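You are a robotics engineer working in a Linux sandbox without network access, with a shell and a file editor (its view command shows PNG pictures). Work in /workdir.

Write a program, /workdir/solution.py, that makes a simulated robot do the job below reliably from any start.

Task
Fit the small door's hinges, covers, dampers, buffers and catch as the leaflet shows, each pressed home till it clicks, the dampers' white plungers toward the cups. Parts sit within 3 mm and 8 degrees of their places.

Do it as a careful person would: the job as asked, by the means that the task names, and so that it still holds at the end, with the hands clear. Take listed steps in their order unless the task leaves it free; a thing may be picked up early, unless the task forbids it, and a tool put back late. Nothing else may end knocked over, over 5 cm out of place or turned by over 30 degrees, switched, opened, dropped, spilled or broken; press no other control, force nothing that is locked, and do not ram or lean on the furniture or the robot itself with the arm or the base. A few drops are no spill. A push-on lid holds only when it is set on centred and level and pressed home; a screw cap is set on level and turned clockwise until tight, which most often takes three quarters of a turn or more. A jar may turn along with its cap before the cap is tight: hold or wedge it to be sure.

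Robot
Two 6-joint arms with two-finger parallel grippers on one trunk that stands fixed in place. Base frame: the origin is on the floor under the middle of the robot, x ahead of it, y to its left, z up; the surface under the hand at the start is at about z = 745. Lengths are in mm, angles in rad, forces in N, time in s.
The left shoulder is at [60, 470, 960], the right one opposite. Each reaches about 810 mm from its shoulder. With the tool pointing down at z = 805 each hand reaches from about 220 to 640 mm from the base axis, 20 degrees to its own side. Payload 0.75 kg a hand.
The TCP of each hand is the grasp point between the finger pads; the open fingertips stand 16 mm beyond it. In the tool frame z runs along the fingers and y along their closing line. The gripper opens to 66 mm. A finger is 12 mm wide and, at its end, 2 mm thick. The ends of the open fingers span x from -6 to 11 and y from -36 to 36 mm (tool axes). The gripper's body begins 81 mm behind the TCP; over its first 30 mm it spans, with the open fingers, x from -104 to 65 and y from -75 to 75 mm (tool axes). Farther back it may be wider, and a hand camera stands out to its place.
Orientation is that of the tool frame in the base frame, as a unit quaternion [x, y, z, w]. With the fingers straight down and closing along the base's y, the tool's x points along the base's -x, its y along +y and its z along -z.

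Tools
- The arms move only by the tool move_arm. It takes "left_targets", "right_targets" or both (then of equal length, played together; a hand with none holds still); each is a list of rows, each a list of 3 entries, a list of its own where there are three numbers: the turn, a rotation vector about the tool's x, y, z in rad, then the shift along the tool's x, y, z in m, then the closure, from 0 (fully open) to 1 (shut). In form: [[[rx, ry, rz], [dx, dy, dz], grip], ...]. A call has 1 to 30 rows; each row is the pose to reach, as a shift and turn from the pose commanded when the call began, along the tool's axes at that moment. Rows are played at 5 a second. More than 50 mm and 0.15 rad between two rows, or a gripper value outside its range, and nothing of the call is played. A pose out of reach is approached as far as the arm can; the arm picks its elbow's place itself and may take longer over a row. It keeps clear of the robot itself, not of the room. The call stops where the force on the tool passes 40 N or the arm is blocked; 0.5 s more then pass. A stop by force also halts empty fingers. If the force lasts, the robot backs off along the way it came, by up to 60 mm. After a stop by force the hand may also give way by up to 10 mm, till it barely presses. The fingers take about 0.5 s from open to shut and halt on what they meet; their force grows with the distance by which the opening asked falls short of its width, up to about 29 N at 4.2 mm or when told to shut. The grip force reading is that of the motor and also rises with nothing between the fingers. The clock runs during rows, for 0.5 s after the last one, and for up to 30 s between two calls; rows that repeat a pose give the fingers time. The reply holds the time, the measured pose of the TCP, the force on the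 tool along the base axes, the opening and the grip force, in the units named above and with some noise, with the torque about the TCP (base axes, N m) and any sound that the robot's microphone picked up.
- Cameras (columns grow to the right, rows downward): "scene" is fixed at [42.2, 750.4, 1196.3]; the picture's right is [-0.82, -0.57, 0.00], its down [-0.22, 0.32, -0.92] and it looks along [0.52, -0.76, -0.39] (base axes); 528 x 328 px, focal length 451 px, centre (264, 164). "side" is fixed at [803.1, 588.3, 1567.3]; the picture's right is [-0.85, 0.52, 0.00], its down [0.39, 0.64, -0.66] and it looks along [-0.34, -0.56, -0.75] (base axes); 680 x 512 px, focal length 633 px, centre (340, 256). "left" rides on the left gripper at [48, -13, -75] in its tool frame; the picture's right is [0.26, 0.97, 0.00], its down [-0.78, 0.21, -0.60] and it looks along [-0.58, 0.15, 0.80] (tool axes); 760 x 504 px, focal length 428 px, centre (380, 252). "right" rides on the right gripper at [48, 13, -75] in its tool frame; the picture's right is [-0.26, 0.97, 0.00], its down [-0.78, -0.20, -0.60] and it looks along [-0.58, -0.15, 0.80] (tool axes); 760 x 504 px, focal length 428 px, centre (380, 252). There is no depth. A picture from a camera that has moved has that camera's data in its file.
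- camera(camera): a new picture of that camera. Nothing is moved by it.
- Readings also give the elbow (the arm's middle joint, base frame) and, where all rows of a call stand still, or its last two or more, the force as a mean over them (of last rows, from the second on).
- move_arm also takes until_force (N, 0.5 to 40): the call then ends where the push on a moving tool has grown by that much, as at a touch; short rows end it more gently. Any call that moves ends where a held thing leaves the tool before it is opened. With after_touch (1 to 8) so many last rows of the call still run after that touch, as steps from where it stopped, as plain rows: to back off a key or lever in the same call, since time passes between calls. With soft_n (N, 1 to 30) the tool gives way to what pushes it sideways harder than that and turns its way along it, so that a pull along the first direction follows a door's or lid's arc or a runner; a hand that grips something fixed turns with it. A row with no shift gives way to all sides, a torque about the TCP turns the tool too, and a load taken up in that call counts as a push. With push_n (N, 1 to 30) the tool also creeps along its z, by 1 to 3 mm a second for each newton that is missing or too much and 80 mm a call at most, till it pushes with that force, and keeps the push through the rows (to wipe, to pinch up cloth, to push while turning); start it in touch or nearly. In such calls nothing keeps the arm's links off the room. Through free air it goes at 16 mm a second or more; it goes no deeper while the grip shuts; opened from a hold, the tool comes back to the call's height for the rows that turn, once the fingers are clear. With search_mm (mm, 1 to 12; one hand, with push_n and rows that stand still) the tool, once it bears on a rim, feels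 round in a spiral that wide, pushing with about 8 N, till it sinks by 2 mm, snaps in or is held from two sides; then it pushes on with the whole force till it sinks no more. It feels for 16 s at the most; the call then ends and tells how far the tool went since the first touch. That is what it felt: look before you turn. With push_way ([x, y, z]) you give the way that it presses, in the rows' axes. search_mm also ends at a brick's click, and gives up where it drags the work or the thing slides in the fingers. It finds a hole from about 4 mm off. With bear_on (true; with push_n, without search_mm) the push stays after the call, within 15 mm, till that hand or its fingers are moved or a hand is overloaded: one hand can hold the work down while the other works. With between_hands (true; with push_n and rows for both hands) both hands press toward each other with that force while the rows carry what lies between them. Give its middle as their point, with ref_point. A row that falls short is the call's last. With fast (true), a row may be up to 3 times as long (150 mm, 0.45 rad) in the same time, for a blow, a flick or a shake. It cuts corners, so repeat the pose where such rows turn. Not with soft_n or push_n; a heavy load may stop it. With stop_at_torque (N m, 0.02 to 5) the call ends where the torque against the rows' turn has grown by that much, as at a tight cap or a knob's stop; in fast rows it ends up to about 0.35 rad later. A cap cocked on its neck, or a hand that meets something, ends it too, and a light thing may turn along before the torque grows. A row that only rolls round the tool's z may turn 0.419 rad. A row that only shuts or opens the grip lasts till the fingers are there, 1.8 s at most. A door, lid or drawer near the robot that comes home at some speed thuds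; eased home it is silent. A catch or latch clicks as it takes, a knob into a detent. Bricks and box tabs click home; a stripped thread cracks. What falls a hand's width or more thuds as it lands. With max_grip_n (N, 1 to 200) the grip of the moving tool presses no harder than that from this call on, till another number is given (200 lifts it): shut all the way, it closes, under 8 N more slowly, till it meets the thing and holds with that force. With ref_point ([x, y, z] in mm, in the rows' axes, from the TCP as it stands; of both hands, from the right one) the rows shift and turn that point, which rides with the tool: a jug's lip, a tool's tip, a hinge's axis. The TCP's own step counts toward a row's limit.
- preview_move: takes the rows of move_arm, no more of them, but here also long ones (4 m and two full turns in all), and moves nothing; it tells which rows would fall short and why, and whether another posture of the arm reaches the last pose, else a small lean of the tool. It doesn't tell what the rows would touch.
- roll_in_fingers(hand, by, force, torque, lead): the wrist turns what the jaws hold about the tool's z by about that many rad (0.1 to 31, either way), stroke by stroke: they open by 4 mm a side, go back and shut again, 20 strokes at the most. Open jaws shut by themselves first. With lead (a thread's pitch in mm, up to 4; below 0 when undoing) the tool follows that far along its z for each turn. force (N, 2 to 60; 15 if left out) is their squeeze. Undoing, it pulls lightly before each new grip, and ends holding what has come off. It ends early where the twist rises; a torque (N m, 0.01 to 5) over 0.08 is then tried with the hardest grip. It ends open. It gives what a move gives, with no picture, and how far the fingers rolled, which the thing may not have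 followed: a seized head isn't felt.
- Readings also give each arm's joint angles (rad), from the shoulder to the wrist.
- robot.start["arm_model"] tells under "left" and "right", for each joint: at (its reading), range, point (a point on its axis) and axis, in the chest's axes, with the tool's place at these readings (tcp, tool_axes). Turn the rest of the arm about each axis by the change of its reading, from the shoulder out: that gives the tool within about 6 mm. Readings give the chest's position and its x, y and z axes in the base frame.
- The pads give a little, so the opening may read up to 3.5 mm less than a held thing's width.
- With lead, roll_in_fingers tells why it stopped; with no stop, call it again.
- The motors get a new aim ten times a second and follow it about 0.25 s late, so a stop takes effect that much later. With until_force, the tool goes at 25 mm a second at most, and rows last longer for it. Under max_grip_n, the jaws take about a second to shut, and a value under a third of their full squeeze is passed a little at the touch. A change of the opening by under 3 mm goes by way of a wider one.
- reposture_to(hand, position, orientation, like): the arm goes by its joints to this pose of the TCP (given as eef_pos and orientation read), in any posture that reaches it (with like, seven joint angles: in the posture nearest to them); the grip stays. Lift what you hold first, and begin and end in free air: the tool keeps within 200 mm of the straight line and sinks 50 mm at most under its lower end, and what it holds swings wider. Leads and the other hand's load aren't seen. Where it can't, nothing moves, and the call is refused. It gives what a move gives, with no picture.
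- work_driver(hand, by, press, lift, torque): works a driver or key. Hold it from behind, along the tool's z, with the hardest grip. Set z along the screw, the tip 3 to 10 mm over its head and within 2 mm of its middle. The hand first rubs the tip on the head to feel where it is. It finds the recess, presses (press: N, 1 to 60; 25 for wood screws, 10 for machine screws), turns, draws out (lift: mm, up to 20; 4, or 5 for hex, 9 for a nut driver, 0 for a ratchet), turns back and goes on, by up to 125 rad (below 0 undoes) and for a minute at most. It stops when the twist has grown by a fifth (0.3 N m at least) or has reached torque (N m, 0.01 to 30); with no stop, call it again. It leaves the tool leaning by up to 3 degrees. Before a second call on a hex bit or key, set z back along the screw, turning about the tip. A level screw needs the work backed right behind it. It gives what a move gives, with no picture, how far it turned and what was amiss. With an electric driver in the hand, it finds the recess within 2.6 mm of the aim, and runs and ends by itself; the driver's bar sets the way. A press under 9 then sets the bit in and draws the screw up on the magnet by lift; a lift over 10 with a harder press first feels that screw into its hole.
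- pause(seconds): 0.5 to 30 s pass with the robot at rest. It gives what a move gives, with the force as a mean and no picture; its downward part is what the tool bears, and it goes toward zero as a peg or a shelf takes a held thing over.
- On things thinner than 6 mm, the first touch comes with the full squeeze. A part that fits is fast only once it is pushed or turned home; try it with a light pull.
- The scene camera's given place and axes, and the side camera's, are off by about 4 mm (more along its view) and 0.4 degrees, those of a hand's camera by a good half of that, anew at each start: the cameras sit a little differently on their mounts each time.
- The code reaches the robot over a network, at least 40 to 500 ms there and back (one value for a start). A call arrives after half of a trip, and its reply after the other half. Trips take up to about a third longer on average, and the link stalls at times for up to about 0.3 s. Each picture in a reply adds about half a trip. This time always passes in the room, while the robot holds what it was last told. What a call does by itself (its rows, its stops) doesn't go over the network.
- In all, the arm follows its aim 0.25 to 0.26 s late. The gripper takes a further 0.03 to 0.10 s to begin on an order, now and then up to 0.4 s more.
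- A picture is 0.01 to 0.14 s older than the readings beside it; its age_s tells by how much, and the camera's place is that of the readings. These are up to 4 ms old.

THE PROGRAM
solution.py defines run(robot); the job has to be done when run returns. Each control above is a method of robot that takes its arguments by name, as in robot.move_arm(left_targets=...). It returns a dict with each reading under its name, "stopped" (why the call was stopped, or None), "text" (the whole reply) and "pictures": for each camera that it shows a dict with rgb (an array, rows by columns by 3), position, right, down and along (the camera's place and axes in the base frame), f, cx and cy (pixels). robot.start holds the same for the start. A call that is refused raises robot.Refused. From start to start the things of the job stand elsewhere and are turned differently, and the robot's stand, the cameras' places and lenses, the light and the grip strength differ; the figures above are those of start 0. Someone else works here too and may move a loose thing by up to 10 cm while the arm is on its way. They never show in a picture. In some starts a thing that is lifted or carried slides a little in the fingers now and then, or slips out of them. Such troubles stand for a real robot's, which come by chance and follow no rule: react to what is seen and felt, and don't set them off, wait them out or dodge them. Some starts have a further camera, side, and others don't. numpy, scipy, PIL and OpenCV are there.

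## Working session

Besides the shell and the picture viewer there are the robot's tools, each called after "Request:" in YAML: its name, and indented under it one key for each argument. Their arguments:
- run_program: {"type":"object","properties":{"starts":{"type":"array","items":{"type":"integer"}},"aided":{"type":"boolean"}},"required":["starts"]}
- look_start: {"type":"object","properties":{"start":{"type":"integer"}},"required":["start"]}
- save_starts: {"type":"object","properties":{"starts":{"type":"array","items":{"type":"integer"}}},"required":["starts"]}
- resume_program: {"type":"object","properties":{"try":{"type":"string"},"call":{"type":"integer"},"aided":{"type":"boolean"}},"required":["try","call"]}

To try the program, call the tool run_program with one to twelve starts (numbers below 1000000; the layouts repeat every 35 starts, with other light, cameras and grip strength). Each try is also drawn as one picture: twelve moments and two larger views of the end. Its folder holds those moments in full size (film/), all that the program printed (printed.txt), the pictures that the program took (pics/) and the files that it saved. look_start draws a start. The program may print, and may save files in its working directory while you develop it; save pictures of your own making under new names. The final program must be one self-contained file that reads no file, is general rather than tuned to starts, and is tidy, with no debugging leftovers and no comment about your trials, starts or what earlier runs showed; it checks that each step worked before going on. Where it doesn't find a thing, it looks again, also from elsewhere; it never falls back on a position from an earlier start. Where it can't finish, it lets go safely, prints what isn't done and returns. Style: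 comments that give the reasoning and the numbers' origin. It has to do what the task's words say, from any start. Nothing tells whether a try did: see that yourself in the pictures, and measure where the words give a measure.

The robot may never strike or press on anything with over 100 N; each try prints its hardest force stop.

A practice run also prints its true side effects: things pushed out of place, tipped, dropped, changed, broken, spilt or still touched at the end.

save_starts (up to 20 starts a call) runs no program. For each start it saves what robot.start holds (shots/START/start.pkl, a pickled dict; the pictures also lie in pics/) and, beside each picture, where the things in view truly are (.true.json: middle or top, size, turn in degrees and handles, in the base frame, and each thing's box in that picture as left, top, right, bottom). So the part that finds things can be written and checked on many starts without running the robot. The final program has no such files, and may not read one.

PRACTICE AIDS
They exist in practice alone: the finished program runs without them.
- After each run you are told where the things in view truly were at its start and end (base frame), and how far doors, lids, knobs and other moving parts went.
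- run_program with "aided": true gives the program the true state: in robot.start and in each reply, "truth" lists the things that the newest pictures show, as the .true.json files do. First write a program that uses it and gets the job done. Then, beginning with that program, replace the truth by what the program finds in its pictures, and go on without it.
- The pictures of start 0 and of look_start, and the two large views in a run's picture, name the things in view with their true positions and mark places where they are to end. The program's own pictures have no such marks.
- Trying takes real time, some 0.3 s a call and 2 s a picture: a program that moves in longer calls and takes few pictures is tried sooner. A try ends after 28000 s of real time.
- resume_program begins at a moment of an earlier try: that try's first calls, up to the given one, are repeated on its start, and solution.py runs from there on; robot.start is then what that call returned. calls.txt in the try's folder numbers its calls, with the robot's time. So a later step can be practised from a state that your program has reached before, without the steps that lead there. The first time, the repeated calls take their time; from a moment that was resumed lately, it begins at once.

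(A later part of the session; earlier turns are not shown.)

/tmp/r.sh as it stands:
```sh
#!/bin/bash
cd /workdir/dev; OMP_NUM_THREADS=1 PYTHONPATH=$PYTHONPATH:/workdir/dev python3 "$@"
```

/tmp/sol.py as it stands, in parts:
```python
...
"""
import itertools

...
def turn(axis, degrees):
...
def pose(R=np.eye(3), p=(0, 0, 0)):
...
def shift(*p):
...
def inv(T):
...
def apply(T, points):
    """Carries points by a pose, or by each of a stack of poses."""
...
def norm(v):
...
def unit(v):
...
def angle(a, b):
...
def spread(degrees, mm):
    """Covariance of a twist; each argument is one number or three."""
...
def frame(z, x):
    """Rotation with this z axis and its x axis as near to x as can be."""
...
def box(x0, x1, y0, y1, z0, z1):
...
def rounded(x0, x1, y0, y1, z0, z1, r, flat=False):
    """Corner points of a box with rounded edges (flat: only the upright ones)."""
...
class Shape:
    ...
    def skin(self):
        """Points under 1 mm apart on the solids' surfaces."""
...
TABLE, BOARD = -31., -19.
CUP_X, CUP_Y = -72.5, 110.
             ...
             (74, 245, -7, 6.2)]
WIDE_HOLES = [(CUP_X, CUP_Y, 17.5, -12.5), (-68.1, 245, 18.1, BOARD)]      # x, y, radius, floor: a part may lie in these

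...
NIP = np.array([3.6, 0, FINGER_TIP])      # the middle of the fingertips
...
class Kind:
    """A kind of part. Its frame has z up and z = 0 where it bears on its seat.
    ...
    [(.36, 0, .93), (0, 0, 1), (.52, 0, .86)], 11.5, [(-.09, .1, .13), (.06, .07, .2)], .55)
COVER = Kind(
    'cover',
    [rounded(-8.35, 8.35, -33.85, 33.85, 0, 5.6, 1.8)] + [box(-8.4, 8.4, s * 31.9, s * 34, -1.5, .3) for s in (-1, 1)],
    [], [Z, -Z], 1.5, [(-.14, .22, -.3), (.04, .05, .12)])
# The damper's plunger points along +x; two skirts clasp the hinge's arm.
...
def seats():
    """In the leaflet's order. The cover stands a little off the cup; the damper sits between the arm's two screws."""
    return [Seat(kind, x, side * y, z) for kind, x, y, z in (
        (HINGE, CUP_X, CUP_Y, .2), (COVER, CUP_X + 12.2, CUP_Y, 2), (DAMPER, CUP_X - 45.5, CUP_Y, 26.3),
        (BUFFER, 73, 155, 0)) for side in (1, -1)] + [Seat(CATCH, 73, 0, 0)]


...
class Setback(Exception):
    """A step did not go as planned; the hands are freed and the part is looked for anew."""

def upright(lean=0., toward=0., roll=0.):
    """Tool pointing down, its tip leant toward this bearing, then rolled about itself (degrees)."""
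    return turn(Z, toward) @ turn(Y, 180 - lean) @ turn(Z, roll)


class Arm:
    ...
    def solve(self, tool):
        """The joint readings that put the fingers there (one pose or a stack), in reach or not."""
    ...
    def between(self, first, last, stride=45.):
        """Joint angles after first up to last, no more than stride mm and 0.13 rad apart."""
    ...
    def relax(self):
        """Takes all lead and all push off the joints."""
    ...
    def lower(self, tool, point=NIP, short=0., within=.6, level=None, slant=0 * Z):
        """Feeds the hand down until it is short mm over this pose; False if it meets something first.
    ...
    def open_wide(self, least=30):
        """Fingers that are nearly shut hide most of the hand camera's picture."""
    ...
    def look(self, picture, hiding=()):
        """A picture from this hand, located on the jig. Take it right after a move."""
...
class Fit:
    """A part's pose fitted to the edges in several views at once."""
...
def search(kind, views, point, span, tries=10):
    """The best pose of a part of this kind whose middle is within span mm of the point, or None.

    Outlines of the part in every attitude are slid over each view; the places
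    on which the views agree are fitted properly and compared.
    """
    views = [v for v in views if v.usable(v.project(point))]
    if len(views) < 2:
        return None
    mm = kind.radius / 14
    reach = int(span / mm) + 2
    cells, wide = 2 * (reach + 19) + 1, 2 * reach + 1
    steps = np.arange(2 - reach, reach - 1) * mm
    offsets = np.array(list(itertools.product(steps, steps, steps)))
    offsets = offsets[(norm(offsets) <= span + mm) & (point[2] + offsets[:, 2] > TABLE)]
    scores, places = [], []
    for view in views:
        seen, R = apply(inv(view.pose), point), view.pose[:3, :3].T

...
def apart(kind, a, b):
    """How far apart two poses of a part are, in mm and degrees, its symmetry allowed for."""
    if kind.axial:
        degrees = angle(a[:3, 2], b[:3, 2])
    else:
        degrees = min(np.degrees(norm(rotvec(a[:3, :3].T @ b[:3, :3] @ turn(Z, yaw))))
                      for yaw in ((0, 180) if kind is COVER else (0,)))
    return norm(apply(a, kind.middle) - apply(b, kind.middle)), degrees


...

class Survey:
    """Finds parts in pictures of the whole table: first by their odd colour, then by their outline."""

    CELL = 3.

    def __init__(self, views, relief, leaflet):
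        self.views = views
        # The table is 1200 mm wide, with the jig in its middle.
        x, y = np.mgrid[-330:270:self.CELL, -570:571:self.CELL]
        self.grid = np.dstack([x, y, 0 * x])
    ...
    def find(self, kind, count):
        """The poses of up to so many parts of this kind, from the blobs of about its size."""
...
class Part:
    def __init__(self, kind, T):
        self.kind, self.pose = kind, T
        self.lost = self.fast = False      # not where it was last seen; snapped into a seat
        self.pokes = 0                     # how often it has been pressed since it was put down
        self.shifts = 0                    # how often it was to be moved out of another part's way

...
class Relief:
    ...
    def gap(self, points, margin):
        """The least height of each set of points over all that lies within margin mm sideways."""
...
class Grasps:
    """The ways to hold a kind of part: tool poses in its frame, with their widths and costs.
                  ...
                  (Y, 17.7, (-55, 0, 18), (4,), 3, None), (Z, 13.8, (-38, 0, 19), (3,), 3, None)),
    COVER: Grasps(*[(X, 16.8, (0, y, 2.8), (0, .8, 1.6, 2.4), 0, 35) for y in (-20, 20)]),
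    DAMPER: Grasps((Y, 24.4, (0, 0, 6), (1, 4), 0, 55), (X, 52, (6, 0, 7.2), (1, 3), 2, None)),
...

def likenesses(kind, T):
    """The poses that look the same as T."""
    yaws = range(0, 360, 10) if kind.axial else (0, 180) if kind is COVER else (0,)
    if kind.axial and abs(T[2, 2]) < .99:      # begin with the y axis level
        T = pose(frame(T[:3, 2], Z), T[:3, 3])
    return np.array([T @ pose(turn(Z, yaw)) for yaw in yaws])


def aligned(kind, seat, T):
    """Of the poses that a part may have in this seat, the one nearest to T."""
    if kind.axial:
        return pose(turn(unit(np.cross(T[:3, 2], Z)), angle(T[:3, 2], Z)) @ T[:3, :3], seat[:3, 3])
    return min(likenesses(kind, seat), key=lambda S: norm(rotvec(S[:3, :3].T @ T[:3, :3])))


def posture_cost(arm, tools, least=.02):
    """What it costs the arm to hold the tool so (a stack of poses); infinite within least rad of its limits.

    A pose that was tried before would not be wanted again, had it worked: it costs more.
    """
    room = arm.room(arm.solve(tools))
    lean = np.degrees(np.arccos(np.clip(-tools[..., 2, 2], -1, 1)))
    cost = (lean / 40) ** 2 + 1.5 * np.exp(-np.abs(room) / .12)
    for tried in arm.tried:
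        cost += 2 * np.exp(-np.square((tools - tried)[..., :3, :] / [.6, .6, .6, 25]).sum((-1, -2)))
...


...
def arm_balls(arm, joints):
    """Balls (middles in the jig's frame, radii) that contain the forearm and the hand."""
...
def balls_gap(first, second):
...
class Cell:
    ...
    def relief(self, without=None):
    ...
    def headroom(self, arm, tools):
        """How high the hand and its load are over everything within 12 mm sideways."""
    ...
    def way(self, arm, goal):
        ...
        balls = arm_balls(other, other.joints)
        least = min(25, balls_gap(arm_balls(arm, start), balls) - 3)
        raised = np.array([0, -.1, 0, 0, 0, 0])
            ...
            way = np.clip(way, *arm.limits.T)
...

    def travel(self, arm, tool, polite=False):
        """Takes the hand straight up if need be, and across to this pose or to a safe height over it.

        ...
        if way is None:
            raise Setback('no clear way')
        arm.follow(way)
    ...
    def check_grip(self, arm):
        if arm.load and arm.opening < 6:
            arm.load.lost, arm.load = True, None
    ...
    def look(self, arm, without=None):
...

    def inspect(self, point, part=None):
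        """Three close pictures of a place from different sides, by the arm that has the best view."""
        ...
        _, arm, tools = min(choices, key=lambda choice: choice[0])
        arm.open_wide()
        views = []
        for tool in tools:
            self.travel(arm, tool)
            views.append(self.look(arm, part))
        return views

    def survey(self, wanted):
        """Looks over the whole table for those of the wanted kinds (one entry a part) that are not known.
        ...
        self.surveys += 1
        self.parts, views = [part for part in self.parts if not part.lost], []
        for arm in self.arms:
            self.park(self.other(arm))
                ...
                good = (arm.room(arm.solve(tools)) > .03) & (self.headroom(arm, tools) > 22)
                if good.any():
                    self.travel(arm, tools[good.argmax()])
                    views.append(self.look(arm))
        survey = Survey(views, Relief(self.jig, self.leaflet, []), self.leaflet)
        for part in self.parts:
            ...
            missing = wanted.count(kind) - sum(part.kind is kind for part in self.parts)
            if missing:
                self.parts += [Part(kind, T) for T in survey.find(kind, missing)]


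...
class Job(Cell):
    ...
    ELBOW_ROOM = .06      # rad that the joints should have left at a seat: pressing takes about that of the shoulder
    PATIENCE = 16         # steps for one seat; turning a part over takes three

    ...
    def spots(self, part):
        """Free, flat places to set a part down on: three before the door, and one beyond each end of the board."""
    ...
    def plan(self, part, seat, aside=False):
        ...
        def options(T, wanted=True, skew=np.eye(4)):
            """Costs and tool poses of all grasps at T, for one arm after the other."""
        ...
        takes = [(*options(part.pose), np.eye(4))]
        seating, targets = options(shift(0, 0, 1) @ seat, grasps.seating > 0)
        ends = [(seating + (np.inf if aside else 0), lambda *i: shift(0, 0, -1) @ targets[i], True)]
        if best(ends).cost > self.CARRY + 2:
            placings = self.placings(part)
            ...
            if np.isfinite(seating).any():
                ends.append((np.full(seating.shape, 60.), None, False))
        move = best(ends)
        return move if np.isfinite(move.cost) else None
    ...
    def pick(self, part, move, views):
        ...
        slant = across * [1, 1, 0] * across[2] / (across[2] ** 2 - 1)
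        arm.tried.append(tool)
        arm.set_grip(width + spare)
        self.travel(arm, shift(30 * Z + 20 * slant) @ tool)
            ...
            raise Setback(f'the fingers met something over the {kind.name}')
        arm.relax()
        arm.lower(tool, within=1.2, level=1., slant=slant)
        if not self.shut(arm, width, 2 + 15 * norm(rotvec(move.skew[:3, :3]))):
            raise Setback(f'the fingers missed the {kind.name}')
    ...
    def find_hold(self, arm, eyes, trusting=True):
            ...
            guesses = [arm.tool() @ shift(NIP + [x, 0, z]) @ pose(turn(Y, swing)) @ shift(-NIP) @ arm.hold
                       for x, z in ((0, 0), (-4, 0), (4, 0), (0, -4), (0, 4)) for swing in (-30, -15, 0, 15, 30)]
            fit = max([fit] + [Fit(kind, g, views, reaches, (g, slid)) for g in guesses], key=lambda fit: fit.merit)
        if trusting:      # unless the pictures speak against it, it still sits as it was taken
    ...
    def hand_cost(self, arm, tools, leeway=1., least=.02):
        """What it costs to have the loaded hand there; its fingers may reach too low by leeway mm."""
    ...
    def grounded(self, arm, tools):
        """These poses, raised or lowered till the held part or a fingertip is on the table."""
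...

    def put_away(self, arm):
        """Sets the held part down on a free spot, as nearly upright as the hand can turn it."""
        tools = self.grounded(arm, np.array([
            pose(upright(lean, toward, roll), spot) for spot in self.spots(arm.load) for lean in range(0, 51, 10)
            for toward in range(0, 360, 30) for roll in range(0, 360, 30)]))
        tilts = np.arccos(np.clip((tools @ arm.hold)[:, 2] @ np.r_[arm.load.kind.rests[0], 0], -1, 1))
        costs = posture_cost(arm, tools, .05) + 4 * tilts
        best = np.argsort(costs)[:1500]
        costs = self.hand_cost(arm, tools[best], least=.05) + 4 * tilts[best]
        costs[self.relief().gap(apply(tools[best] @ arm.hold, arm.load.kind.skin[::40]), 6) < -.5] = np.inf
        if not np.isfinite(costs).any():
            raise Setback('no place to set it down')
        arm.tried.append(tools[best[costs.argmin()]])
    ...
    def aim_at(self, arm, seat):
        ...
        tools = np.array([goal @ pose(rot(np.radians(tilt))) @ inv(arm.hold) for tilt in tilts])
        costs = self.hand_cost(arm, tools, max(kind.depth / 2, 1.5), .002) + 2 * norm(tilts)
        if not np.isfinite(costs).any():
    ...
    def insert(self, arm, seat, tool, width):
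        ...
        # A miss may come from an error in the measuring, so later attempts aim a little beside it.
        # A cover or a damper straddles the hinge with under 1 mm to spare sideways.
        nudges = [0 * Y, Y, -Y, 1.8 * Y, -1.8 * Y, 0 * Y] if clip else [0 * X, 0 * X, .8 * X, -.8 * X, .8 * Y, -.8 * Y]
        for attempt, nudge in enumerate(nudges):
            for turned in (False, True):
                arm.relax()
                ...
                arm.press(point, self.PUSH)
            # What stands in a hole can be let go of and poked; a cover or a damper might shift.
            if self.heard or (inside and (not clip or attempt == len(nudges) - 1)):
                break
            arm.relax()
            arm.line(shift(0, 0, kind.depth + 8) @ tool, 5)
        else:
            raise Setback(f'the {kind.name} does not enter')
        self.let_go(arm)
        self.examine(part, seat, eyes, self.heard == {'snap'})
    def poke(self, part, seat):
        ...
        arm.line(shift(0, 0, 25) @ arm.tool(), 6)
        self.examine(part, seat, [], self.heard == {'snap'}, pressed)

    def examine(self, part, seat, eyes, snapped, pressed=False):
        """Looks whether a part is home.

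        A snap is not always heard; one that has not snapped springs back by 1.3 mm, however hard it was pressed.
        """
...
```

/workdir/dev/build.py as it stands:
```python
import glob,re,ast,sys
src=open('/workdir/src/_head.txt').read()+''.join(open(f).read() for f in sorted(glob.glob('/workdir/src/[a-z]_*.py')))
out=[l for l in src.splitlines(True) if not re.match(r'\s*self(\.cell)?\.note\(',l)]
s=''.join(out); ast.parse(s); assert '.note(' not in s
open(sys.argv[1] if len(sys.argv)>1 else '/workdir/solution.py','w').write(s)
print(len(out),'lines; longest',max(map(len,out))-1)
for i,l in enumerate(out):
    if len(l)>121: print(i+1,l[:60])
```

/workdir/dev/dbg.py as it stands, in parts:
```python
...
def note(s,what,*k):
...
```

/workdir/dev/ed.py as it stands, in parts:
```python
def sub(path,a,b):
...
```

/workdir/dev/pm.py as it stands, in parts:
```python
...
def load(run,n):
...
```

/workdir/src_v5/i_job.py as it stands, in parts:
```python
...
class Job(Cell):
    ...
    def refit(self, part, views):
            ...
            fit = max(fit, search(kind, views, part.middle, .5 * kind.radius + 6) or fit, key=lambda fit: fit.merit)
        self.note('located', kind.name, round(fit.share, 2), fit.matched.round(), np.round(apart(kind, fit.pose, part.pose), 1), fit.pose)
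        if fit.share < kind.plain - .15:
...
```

View /workdir/v/a.png

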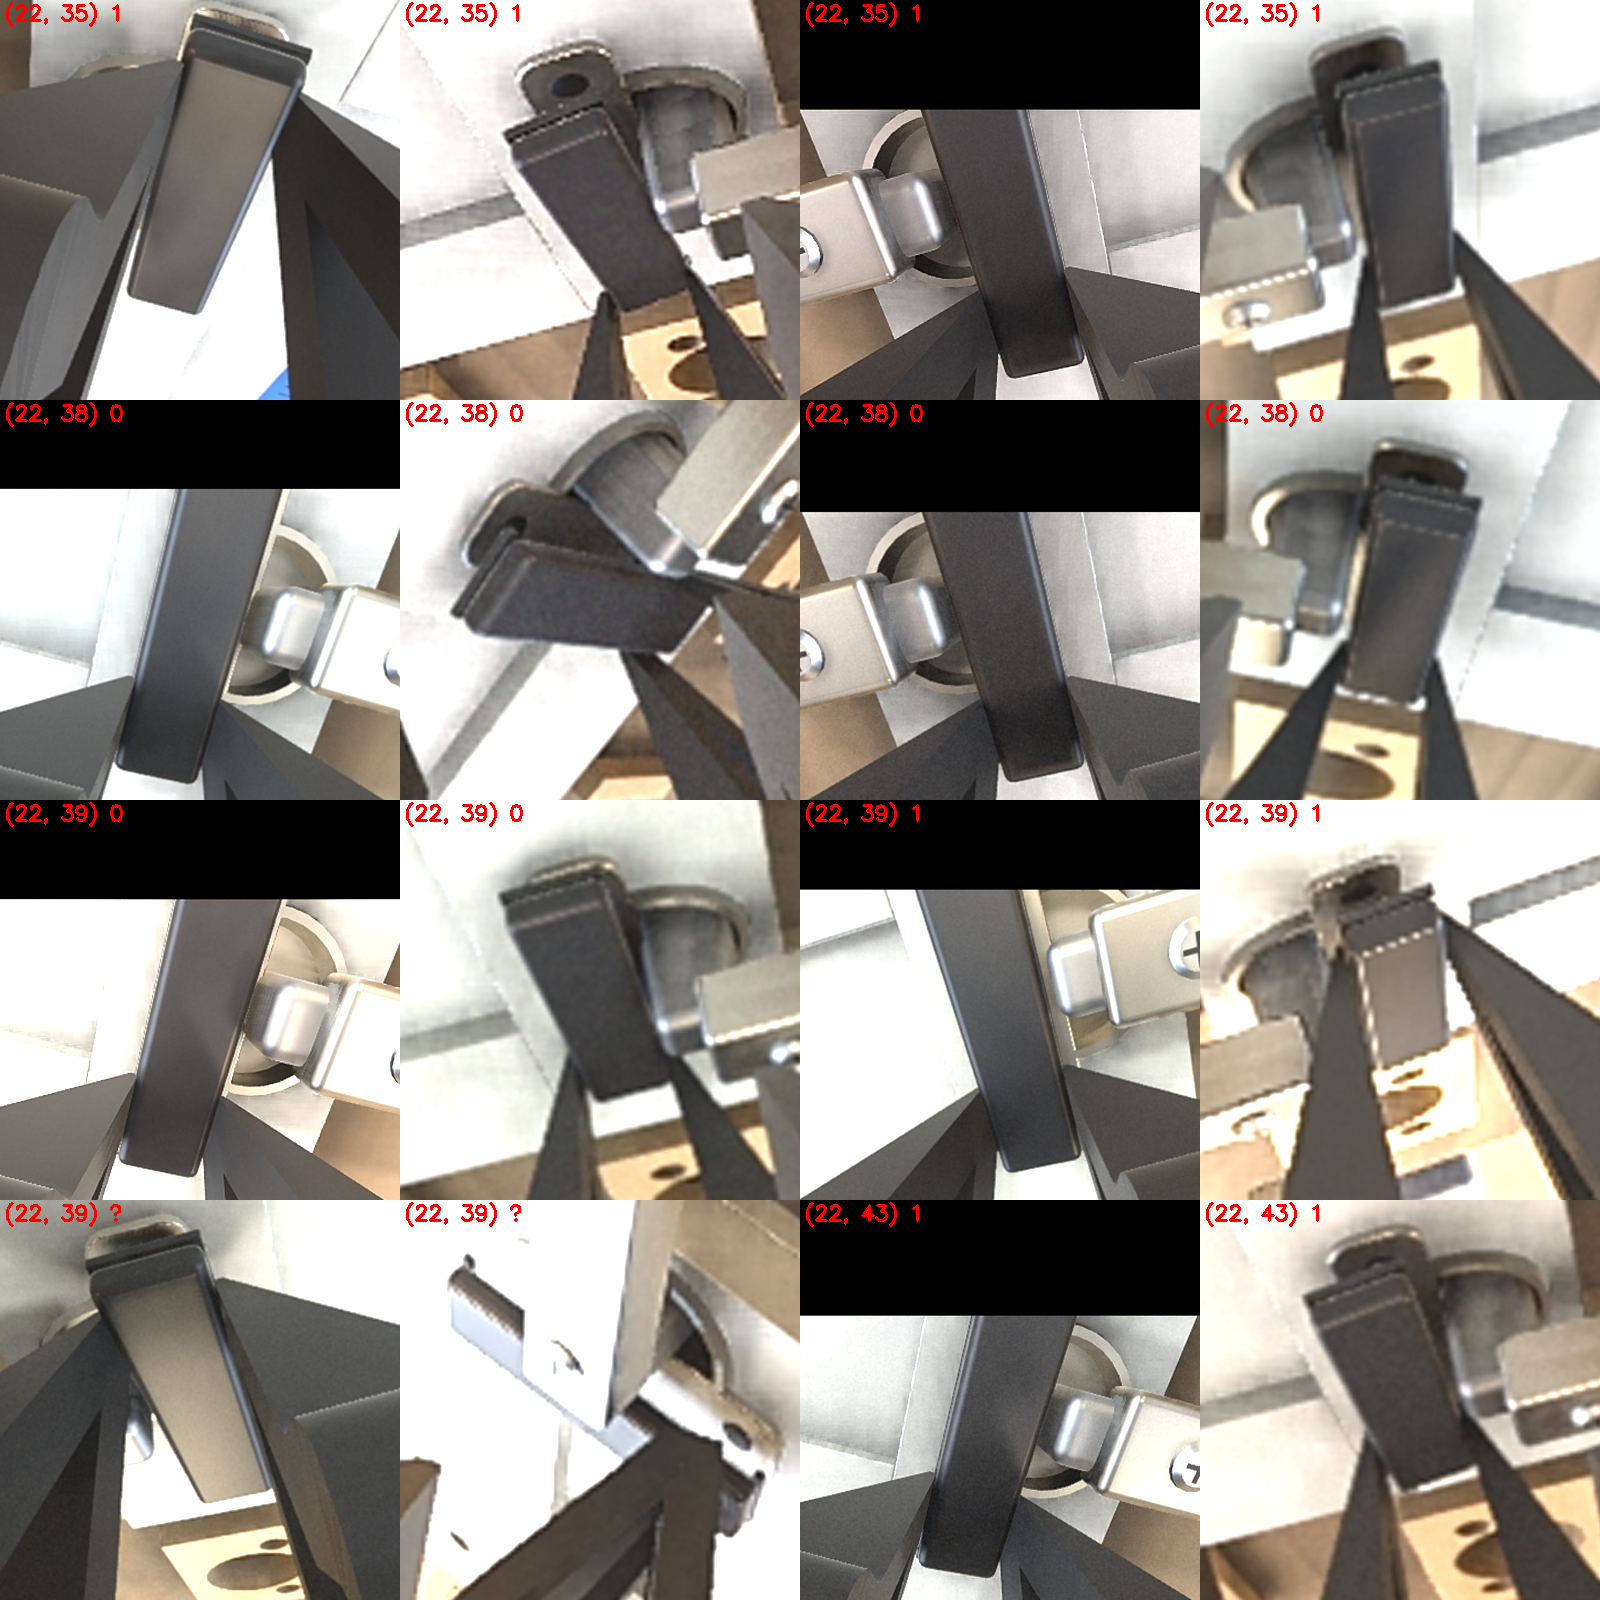

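```bash
cd /workdir/dev; cat ed.py; cat > /tmp/e1.py <<'E'
from ed import *
B,D,E,F,G,I=[x for x in ('b_models','d_arm','e_parts','f_plan','g_cell','i_job')]
sub(B,"""COVER = Kind(
    'cover',
    [rounded(-8.35, 8.35, -33.85, 33.85, 0, 5.6, 1.8)] + [box(-8.4, 8.4, s * 31.9, s * 34, -1.5, .3) for s in (-1, 1)],
""","""# The cover has a lip under each end and under one long side, which hook over the hinge's flange.
COVER = Kind(
    'cover',
    [rounded(-8.35, 8.35, -33.85, 33.85, 0, 5.6, 1.8), box(6.3, 8.4, -32, 32, -1.5, .3)] +
    [box(-8.4, 8.4, s * 31.9, s * 34, -1.5, .3) for s in (-1, 1)],
""")
sub(B,"(COVER, CUP_X + 12.2, CUP_Y, 2)","(COVER, CUP_X + 12.4, CUP_Y, 2)")
sub(B,'''"""In the leaflet's order. The cover stands a little off the cup; the damper sits between the arm's two screws."""''',
 '''"""In the leaflet's order. The cover's long lip lies beyond the flange; the damper sits between the arm's screws."""''')
sub(B,"""WIDE_HOLES = [(CUP_X, CUP_Y, 17.5, -12.5), (-68.1, 245, 18.1, BOARD)]      # x, y, radius, floor: a part may lie in these""",
"""# The holes that a part may lie in: x, y, radius and floor.
WIDE_HOLES = [(CUP_X, CUP_Y, 17.5, -12.5), (-68.1, 245, 18.1, BOARD)]""")
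sub(E,'''    """How far apart two poses of a part are, in mm and degrees, its symmetry allowed for."""''',
'''    """How far apart two poses of a part look, in mm and degrees."""''')
sub(E,'''class Survey:
''','''def half_turn(kind, axis):
    return shift(kind.middle) @ pose(turn(axis, 180)) @ shift(-kind.middle)


def like_before(T, before):
    """A cover's lips hardly show, so it is taken to lie in that one of its four ways which is nearest to before."""
    return max([T] + [T @ half_turn(COVER, axis) for axis in (X, Y, Z)],
               key=lambda way: np.trace(way[:3, :3].T @ before[:3, :3]))


def lay_flat(fit, views, before, relief):
    """Refits a cover as lying flat on what is under it, unless that fits much worse.

    Its outline tells little about its roll. A fall may have rolled it over: the lips then show as faint lines.
    """
    along = fit.pose[:3, 1]
    level = pose(frame(Z - along * along[2], np.cross(along, Z)), fit.middle) @ shift(-COVER.middle)
    level, fits = like_before(level, before), []
    for T in level, level @ half_turn(COVER, Y):
        T = shift(0, 0, -relief.gap(apply(T, COVER.skin), 0)) @ T
        fits.append(Fit(COVER, T, views, (2, 1.4, 1, .7, .5), (T, spread([3, 1, 5], [3, 3, .5]))))
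    best = max(fits, key=lambda each: each.share + .06 * (each.pose[2, 2] < 0) + .05 * (each is fits[0]))
    return best if best.share > fit.share - .12 else Fit(COVER, like_before(fit.pose, before), views, (1, .7, .5))


class Survey:
''')
sub(F,"""    COVER: Grasps(*[(X, 16.8, (0, y, 2.8), (0, .8, 1.6, 2.4), 0, 35) for y in (-20, 20)]),""",
"""    COVER: Grasps(*[(X, 16.8, (0, y, 3.6), (-.8, 0, .8, 1.6), 0, 35) for y in (-20, 20)],
                  *[(X, 16.8, (0, y, .6), (0, 1.5), 2, None) for y in (-20, 20)], (Z, 6.3, (0, 0, 2.4), (3,), 3, None)),""")
between(F,"def likenesses(kind, T):","def posture_cost",'''def likenesses(kind, T):
    """The poses that are as good as T."""
    if kind.axial and abs(T[2, 2]) < .99:      # begin with the y axis level
        T = pose(frame(T[:3, 2], Z), T[:3, 3])
    return np.array([T @ pose(turn(Z, yaw)) for yaw in range(0, 360 if kind.axial else 1, 10)])


def aligned(kind, seat, T):
    """Of the poses that a part may have in this seat, the one nearest to T."""
    if kind.axial:
        return pose(turn(unit(np.cross(T[:3, 2], Z)), angle(T[:3, 2], Z)) @ T[:3, :3], seat[:3, 3])
    return seat


''')
sub(F,'''    A pose that was tried before would not be wanted again, had it worked: it costs more.
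    """
    room = arm.room(arm.solve(tools))
''','''    The hand's height scatters by about 1 mm over the elbow's bend (rad), so a stretched arm costs more.
    So does a pose that was tried before: it would not be wanted again, had it worked.
    """
    joints = arm.solve(tools)
    room = arm.room(joints)
''')
sub(F,"cost = (lean / 40) ** 2 + 1.5 * np.exp(-np.abs(room) / .12)","cost = (lean / 40) ** 2 + 1.5 * np.exp(-np.abs(room) / .12) + (.5 / np.maximum(joints[..., 2], .3)) ** 3")
sub(F,"""        self.shifts = 0 ""","""        self.refusals = 0                  # how often it stood in its seat and could not be pressed home
        self.shifts = 0 """)
# ways
between(G,"        least = min(25, balls_gap","        return None\n\n    def travel",'''        least, lowest = min(25, balls_gap(arm_balls(arm, start), balls) - 3), min(14, self.headroom(arm, arm.tool()) - 3)

        def raised(joints, by, aside=0.):
            return arm.solve(shift(0, 0, by) @ arm.tool(joints)) + [aside * arm.side, 0, 0, 0, 0, 0]

        ways = [[goal]] + [[raised(start, by), raised(goal, by), goal] for by in (35, 90, 170)] + [
            [raised(start, by, aside), *stops, raised(goal, by, aside), goal]
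            for by in (0, 90, 170) for stops in ([], [home]) for aside in (0, .15)]
        for way in ways:
            way = np.clip(way, *arm.limits.T)
            steps = [q for a, b in zip([start, *way], way) for q in arm.between(a, b, 30)]
            if self.headroom(arm, np.array([arm.tool(q) for q in steps])).min() > lowest and \\
                    min(balls_gap(arm_balls(arm, q), balls) for q in steps) > least:
                return way
''')
sub(G,"""            raise Setback('no clear way')""","""            arm.tried.append(tool)
            raise NoWay('no clear way')""")
sub(D,'''def upright(''','''class NoWay(Setback):
    """A hand cannot get to a pose without passing too near something."""


def upright(''')
sub(G,"if arm.load and arm.opening < 6:","if arm.load and arm.opening < 3:")
sub(G,"""        arm.open_wide()
        views = []
        for tool in tools:
            self.travel(arm, tool)
            views.append(self.look(arm, part))
        return views
""","""        arm.open_wide()
        views = self.tour(arm, tools, part)
        if len(views) < 2:
            raise Setback('no place to look from')
        return views
""")
sub(G,"""    def inspect(self""",'''    def tour(self, arm, tools, part=None):
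        """Pictures from those of these poses that the hand can get to."""
        views = []
        for tool in tools:
            with contextlib.suppress(NoWay):
                self.travel(arm, tool)
                views.append(self.look(arm, part))
        return views

    def inspect(self''')
sub('a_geom',"import itertools","import contextlib\nimport itertools")
sub(G,"""                if good.any():
                    self.travel(arm, tools[good.argmax()])
                    views.append(self.look(arm))
""","""                views += self.tour(arm, tools[good][:1])
""")
sub(G,"""        self.parts, views = [part for part in self.parts if not part.lost], []
""","""        covers = [part.pose for part in self.parts if part.lost and part.kind is COVER]
        self.parts, views = [part for part in self.parts if not part.lost], []
""")
sub(G,"""            if missing:
                self.parts += [Part(kind, T) for T in survey.find(kind, missing)]
""","""            for T in survey.find(kind, missing) if missing else ():
                if kind is COVER:      # one that was not seen before is first tried as it lies, without turning it round
                    T = like_before(T, min(covers, key=lambda last: norm((last - T)[:3, 3]), default=np.eye(4)))
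                self.parts.append(Part(kind, T))
""")
# job
sub(I,"PATIENCE = 16 ","PATIENCE = 24 ")
sub(I,"""        seating, targets = options(shift(0, 0, 1) @ seat, grasps.seating > 0)
        ends = [(seating + (np.inf if aside else 0), lambda *i: shift(0, 0, -1) @ targets[i], True)]
""","""        # The fingertips may come down on the door a little early, for a part in a hole can be let go of and poked.
        early = shift(0, 0, 0 if kind is COVER else 1)
        seating, targets = options(early @ seat, grasps.seating > 0)
        ends = [(seating + (np.inf if aside else 0), lambda *i: inv(early) @ targets[i], True)]
""")
sub(I,"""                ends.append((np.full(seating.shape, 60.), None, False))
""","""                # The last resort is to tip it as far upright as may be, on its far end, and to let it topple.
                ways = grasps.tools[:, :3, 2]
                ahead = ((kind.middle - grasps.tools[:, :3, 3]) * ways).sum(1)
                ends.append((np.tile(55 + angle(ways, -kind.rests[0]) / 7 - ahead / 10, (2, 1)), None, False))
""")
sub(I,"""        self.note('located',""","""        if kind is COVER:
            fit = lay_flat(fit, views, part.pose, self.relief(part))
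        self.note('located',""")
sub(I,"""        arm.relax()
        arm.lower(tool, within=1.2, level=1., slant=slant)
        if not self.shut""","""        for _ in range(4):      # the joints run on a little after each step
            arm.relax()
            off = apply(arm.tool(), NIP) - apply(tool, NIP)
            if abs(off[2]) < 1 and norm(off[:2]) < 2:
                break
            arm.lower(tool, within=1.2, level=.8, slant=slant)
        if not self.shut""")
sub(I,"for x, z in ((0, 0), (-4, 0), (4, 0), (0, -4), (0, 4)) for swing in (-30, -15, 0, 15, 30)]\n            fit = max([fit] + [Fit(kind, g, views, reaches, (g, slid)) for g in guesses], key=lambda fit: fit.merit)",
"for x in (-5, 0, 5) for z in (-4, 0, 4, 8) for swing in (-30, -15, 0, 15, 30)]\n            fit = max([fit] + [Fit(kind, g, views, reaches, (g, slid)) for g in guesses], key=lambda fit: fit.merit)\n            fit = Fit(kind, fit.pose, views, reaches[1:], (fit.pose, slid))")
between(I,"    def put_away(self, arm):","        if not np.isfinite(costs).any():\n            raise Setback('no place to set",'''    def put_away(self, arm):
        """Sets the held part down on a free spot, as nearly upright as the hand can turn it, or else in another rest."""
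        kind = arm.load.kind
        tools = self.grounded(arm, np.array([
            pose(upright(lean, toward, roll), spot) for spot in self.spots(arm.load)
            for lean in (0, 10, 20, 30, 40, 48, 55) for toward in range(0, 360, 30) for roll in range(0, 360, 30)]))
        tilts = np.arccos(np.clip((tools @ arm.hold)[:, 2, :3] @ kind.rests.T, -1, 1))
        tilts = 6 * np.minimum(tilts[:, 0], 1.5 + tilts.min(1))
        best = np.argsort(posture_cost(arm, tools, .03) + tilts)[:1500]
        costs = self.hand_cost(arm, tools[best], least=.03) + tilts[best]
        costs[self.relief().gap(apply(tools[best] @ arm.hold, kind.skin[::40]), 6) < -.5] = np.inf
''')
sub(I,"max(kind.depth / 2, 1.5), .002)","max(kind.depth / 2, 2.2), .002)")
sub(I,"""        # A cover or a damper straddles the hinge with under 1 mm to spare sideways.
        nudges = [0 * Y, Y, -Y, 1.8 * Y, -1.8 * Y, 0 * Y] if clip else [0 * X, 0 * X, .8 * X, -.8 * X, .8 * Y, -.8 * Y]
        for attempt, nudge in enumerate(nudges):
""","""        nudges = .8 * np.array([0 * X, 0 * X, Y, -Y, -X, X])
        for attempt, nudge in enumerate(nudges):
""")
sub(I,"""            # What stands in a hole can be let go of and poked; a cover or a damper might shift.
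            if self.heard or (inside and (not clip or attempt == len(nudges) - 1)):
                break
""","""            # What stands in its seat can be let go of and poked. A cover or a damper has 1 mm to spare sideways.
            beside = norm((arm.tool() @ arm.hold - seat.pose)[:2, 3]) > 1
            if self.heard or (inside and not (clip and beside and attempt < len(nudges) - 1)):
                break
""")
sub(I,"""        else:
            raise Setback(f'the {kind.name} does not enter')""","""        else:
            if kind is COVER:      # it rides so high only on its back
                arm.hold = arm.hold @ half_turn(kind, Y)
            raise Setback(f'the {kind.name} does not enter')""")
sub(I,"""        self.examine(part, seat, [], self.heard == {'snap'}, pressed)
""","""        self.examine(part, seat, [], self.heard == {'snap'}, pressed)
        if part.pokes == 2 and not part.fast:
            part.refusals += 1
            if part.kind is COVER and part.refusals % 2 == 0:      # then its long lip is on the wrong side
                part.pose = part.pose @ half_turn(COVER, Z)
""")
E
/tmp/r.sh /tmp/e1.py; cd ..; python3 dev/build.py /tmp/sol.py; cat /tmp/q.sh; cat dev/tp2.py
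```

```text
def sub(path,a,b):
    path='/workdir/src/'+path; s=open(path).read(); assert s.count(a)==1,(path,a,s.count(a)); open(path,'w').write(s.replace(a,b))
def between(path,a,b,new):
    path='/workdir/src/'+path; s=open(path).read(); i=s.index(a); j=s.index(b,i) if b else len(s); open(path,'w').write(s[:i]+new+s[j:])
2054 lines; longest 123
226 WIDE_HOLES = [(CUP_X, CUP_Y, 17.5, -12.5), (-68.1, 245, 18.1
549         A tint is three logarithms, of red over green, blue 
836         """The true aim wanders by millimetres as the arm mo
889             if self.cell.heard or (-(level or 3) - .04 * wai
1071     fits = sorted((Fit(kind, g, views, mm * np.array([2, 2, 
1157                 ranked = sorted(fits + [(fit.share - .08 * m
1274          for x, z in ((15, 0), (-15, 0), (30, 0), (-30, 0), 
1649             return costs.min(1), lambda side, grasp: tools[s
1686         """Shuts the fingers gently on something this wide; 
1728         firm, slid = (carry @ spread(*sizes) @ carry.T for s
cd /workdir/dev; export OMP_NUM_THREADS=1
python3 - "$@" <<'P'
from tp2 import *
for s in map(int,sys.argv[1:]):
    t=time.time(); print(simulate(layout(s),s),round(time.time()-t),flush=True)
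P
from tp import *
KN={k.name:k for k in KINDS.values()}
def layout(s):
    c=offline(s); f=sorted(glob.glob(f'/workdir/dev/poses_*_{s}.pkl'))[0]
    c.parts=[Part(KN[k],T) for k,T,d in pickle.load(open(f,'rb'))]; return c
LAY=sorted({int(f.split('_')[-1][:-4]) for f in glob.glob('/workdir/dev/poses_*.pkl')})
def settle(c,k,T):
    up=max((u for u,_,_ in c.RESTS[k]),key=lambda u:u@T[2,:3]); w=T[:3,:3]@up
    R=turn(unit(np.cross(w,Z)),angle(w,Z))@T[:3,:3]; m=apply(T,k.middle); m[2]=TABLE
    return pose(R,m-[*(R@k.middle)[:2],(k.corners@R[2]).min()])
def simulate(c,s):
    txt=f'{s:2d} x{c.jig[0,3]:.0f}:'
    for seat in c.seats:
        k=seat.kind; txt+=' '+k.name[:3]
        for i in range(5):
            P=[p for p in c.parts if p.kind is k and not p.fast]; M=[c.plan(p,seat.pose) for p in P]
            j=np.argmin([m.cost if m else 1e3 for m in M]); p,m=P[j],M[j]
            if not m or m.target is None: txt+=(' TUMBLE' if m else ' FAIL')+'%s up%s'%(p.middle.round(),p.pose[2,:3].round(1)); p.pose=seat.pose; p.fast=True; break
            if i==0: txt+=' %.0f'%m.cost
            txt+=m.arm.name[0]+'~'*(not np.allclose(m.skew,np.eye(4))); p.pose=m.target@inv(GRASPS[k].tools[m.grasp])
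            if not m.seating: p.pose=settle(c,k,p.pose)
            if m.seating: p.fast=True; break
        else: txt+=' LOOP'; p.pose=seat.pose; p.fast=True
    return txt
if __name__=='__main__':
    for s in LAY[int(sys.argv[1])::2]:
        t=time.time(); print(simulate(layout(s),s),round(time.time()-t),flush=True)Traceback (most recent call last):
  File "/tmp/e1.py", line 3, in <module>
    sub(B,"""COVER = Kind(
    ~~~^^^^^^^^^^^^^^^^^^^
        'cover',
        ^^^^^^^^
    ...<5 lines>...
        [box(-8.4, 8.4, s * 31.9, s * 34, -1.5, .3) for s in (-1, 1)],
        ^^^^^^^^^^^^^^^^^^^^^^^^^^^^^^^^^^^^^^^^^^^^^^^^^^^^^^^^^^^^^^
    """)
    ^^^^
  File "/workdir/dev/ed.py", line 2, in sub
    path='/workdir/src/'+path; s=open(path).read(); assert s.count(a)==1,(path,a,s.count(a)); open(path,'w').write(s.replace(a,b))
                                 ~~~~^^^^^^
FileNotFoundError: [Errno 2] No such file or directory: '/workdir/src/b_models'
```

```bash
cd /workdir; cat dev/ed.py; cat /tmp/e1.py | head -50; wc /tmp/e1.py; ls; ls src; cat /tmp/r.sh /tmp/q.sh
```

```text
def sub(path,a,b):
    path='/workdir/src/'+path; s=open(path).read(); assert s.count(a)==1,(path,a,s.count(a)); open(path,'w').write(s.replace(a,b))
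def between(path,a,b,new):
    path='/workdir/src/'+path; s=open(path).read(); i=s.index(a); j=s.index(b,i) if b else len(s); open(path,'w').write(s[:i]+new+s[j:])
from ed import *
B,D,E,F,G,I=[x for x in ('b_models','d_arm','e_parts','f_plan','g_cell','i_job')]
sub(B,"""COVER = Kind(
    'cover',
    [rounded(-8.35, 8.35, -33.85, 33.85, 0, 5.6, 1.8)] + [box(-8.4, 8.4, s * 31.9, s * 34, -1.5, .3) for s in (-1, 1)],
""","""# The cover has a lip under each end and under one long side, which hook over the hinge's flange.
COVER = Kind(
    'cover',
    [rounded(-8.35, 8.35, -33.85, 33.85, 0, 5.6, 1.8), box(6.3, 8.4, -32, 32, -1.5, .3)] +
    [box(-8.4, 8.4, s * 31.9, s * 34, -1.5, .3) for s in (-1, 1)],
""")
sub(B,"(COVER, CUP_X + 12.2, CUP_Y, 2)","(COVER, CUP_X + 12.4, CUP_Y, 2)")
sub(B,'''"""In the leaflet's order. The cover stands a little off the cup; the damper sits between the arm's two screws."""''',
 '''"""In the leaflet's order. The cover's long lip lies beyond the flange; the damper sits between the arm's screws."""''')
sub(B,"""WIDE_HOLES = [(CUP_X, CUP_Y, 17.5, -12.5), (-68.1, 245, 18.1, BOARD)]      # x, y, radius, floor: a part may lie in these""",
"""# The holes that a part may lie in: x, y, radius and floor.
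WIDE_HOLES = [(CUP_X, CUP_Y, 17.5, -12.5), (-68.1, 245, 18.1, BOARD)]""")
sub(E,'''    """How far apart two poses of a part are, in mm and degrees, its symmetry allowed for."""''',
'''    """How far apart two poses of a part look, in mm and degrees."""''')
sub(E,'''class Survey:
''','''def half_turn(kind, axis):
    return shift(kind.middle) @ pose(turn(axis, 180)) @ shift(-kind.middle)


def like_before(T, before):
    """A cover's lips hardly show, so it is taken to lie in that one of its four ways which is nearest to before."""
    return max([T] + [T @ half_turn(COVER, axis) for axis in (X, Y, Z)],
               key=lambda way: np.trace(way[:3, :3].T @ before[:3, :3]))


def lay_flat(fit, views, before, relief):
    """Refits a cover as lying flat on what is under it, unless that fits much worse.

    Its outline tells little about its roll. A fall may have rolled it over: the lips then show as faint lines.
    """
    along = fit.pose[:3, 1]
    level = pose(frame(Z - along * along[2], np.cross(along, Z)), fit.middle) @ shift(-COVER.middle)
    level, fits = like_before(level, before), []
    for T in level, level @ half_turn(COVER, Y):
        T = shift(0, 0, -relief.gap(apply(T, COVER.skin), 0)) @ T
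        fits.append(Fit(COVER, T, views, (2, 1.4, 1, .7, .5), (T, spread([3, 1, 5], [3, 3, .5]))))
    best = max(fits, key=lambda each: each.share + .06 * (each.pose[2, 2] < 0) + .05 * (each is fits[0]))
    return best if best.share > fit.share - .12 else Fit(COVER, like_before(fit.pose, before), views, (1, .7, .5))


class Survey:
''')
sub(F,"""    COVER: Grasps(*[(X, 16.8, (0, y, 2.8), (0, .8, 1.6, 2.4), 0, 35) for y in (-20, 20)]),""",
"""    COVER: Grasps(*[(X, 16.8, (0, y, 3.6), (-.8, 0, .8, 1.6), 0, 35) for y in (-20, 20)],
                  *[(X, 16.8, (0, y, .6), (0, 1.5), 2, None) for y in (-20, 20)], (Z, 6.3, (0, 0, 2.4), (3,), 3, None)),""")
  208  1721 12254 /tmp/e1.py
__pycache__
dev
mont.py
pics
runs
shots
solution.py
src
src_v0
src_v1
src_v2
src_v3
src_v4
src_v5
start0
summ.py
summ.txt
v
_head.txt
a_geom.py
b_models.py
c_view.py
d_arm.py
e_parts.py
f_plan.py
g_cell.py
i_job.py
#!/bin/bash
cd /workdir/dev; OMP_NUM_THREADS=1 PYTHONPATH=$PYTHONPATH:/workdir/dev python3 "$@"
cd /workdir/dev; export OMP_NUM_THREADS=1
python3 - "$@" <<'P'
from tp2 import *
for s in map(int,sys.argv[1:]):
    t=time.time(); print(simulate(layout(s),s),round(time.time()-t),flush=True)
P
```

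```bash
cd /workdir; cat > dev/ed.py <<'E'
def _p(path):
    return '/workdir/src/'+path+('' if '.' in path else '.py')
def sub(path,a,b):
    path=_p(path); s=open(path).read(); assert s.count(a)==1,(path,a,s.count(a)); open(path,'w').write(s.replace(a,b))
def between(path,a,b,new):
    path=_p(path); s=open(path).read(); i=s.index(a); j=s.index(b,i) if b else len(s); open(path,'w').write(s[:i]+new+s[j:])
E
diff -r src src_v5; /tmp/r.sh /tmp/e1.py; diff -rq src src_v5; wc src/*
```

```text
Files src/a_geom.py and src_v5/a_geom.py differ
Files src/b_models.py and src_v5/b_models.py differ
Files src/d_arm.py and src_v5/d_arm.py differ
Files src/e_parts.py and src_v5/e_parts.py differ
Files src/f_plan.py and src_v5/f_plan.py differ
Files src/g_cell.py and src_v5/g_cell.py differ
Files src/i_job.py and src_v5/i_job.py differ
    11    148    779 src/_head.txt
   192    936   6774 src/a_geom.py
   204   1534  10142 src/b_models.py
   244   1836  14268 src/c_view.py
   325   2491  18637 src/d_arm.py
   223   1655  12300 src/e_parts.py
   181   1410   9502 src/f_plan.py
   238   1519  12531 src/g_cell.py
   525   3670  29248 src/i_job.py
  2143  15199 114181 total
```

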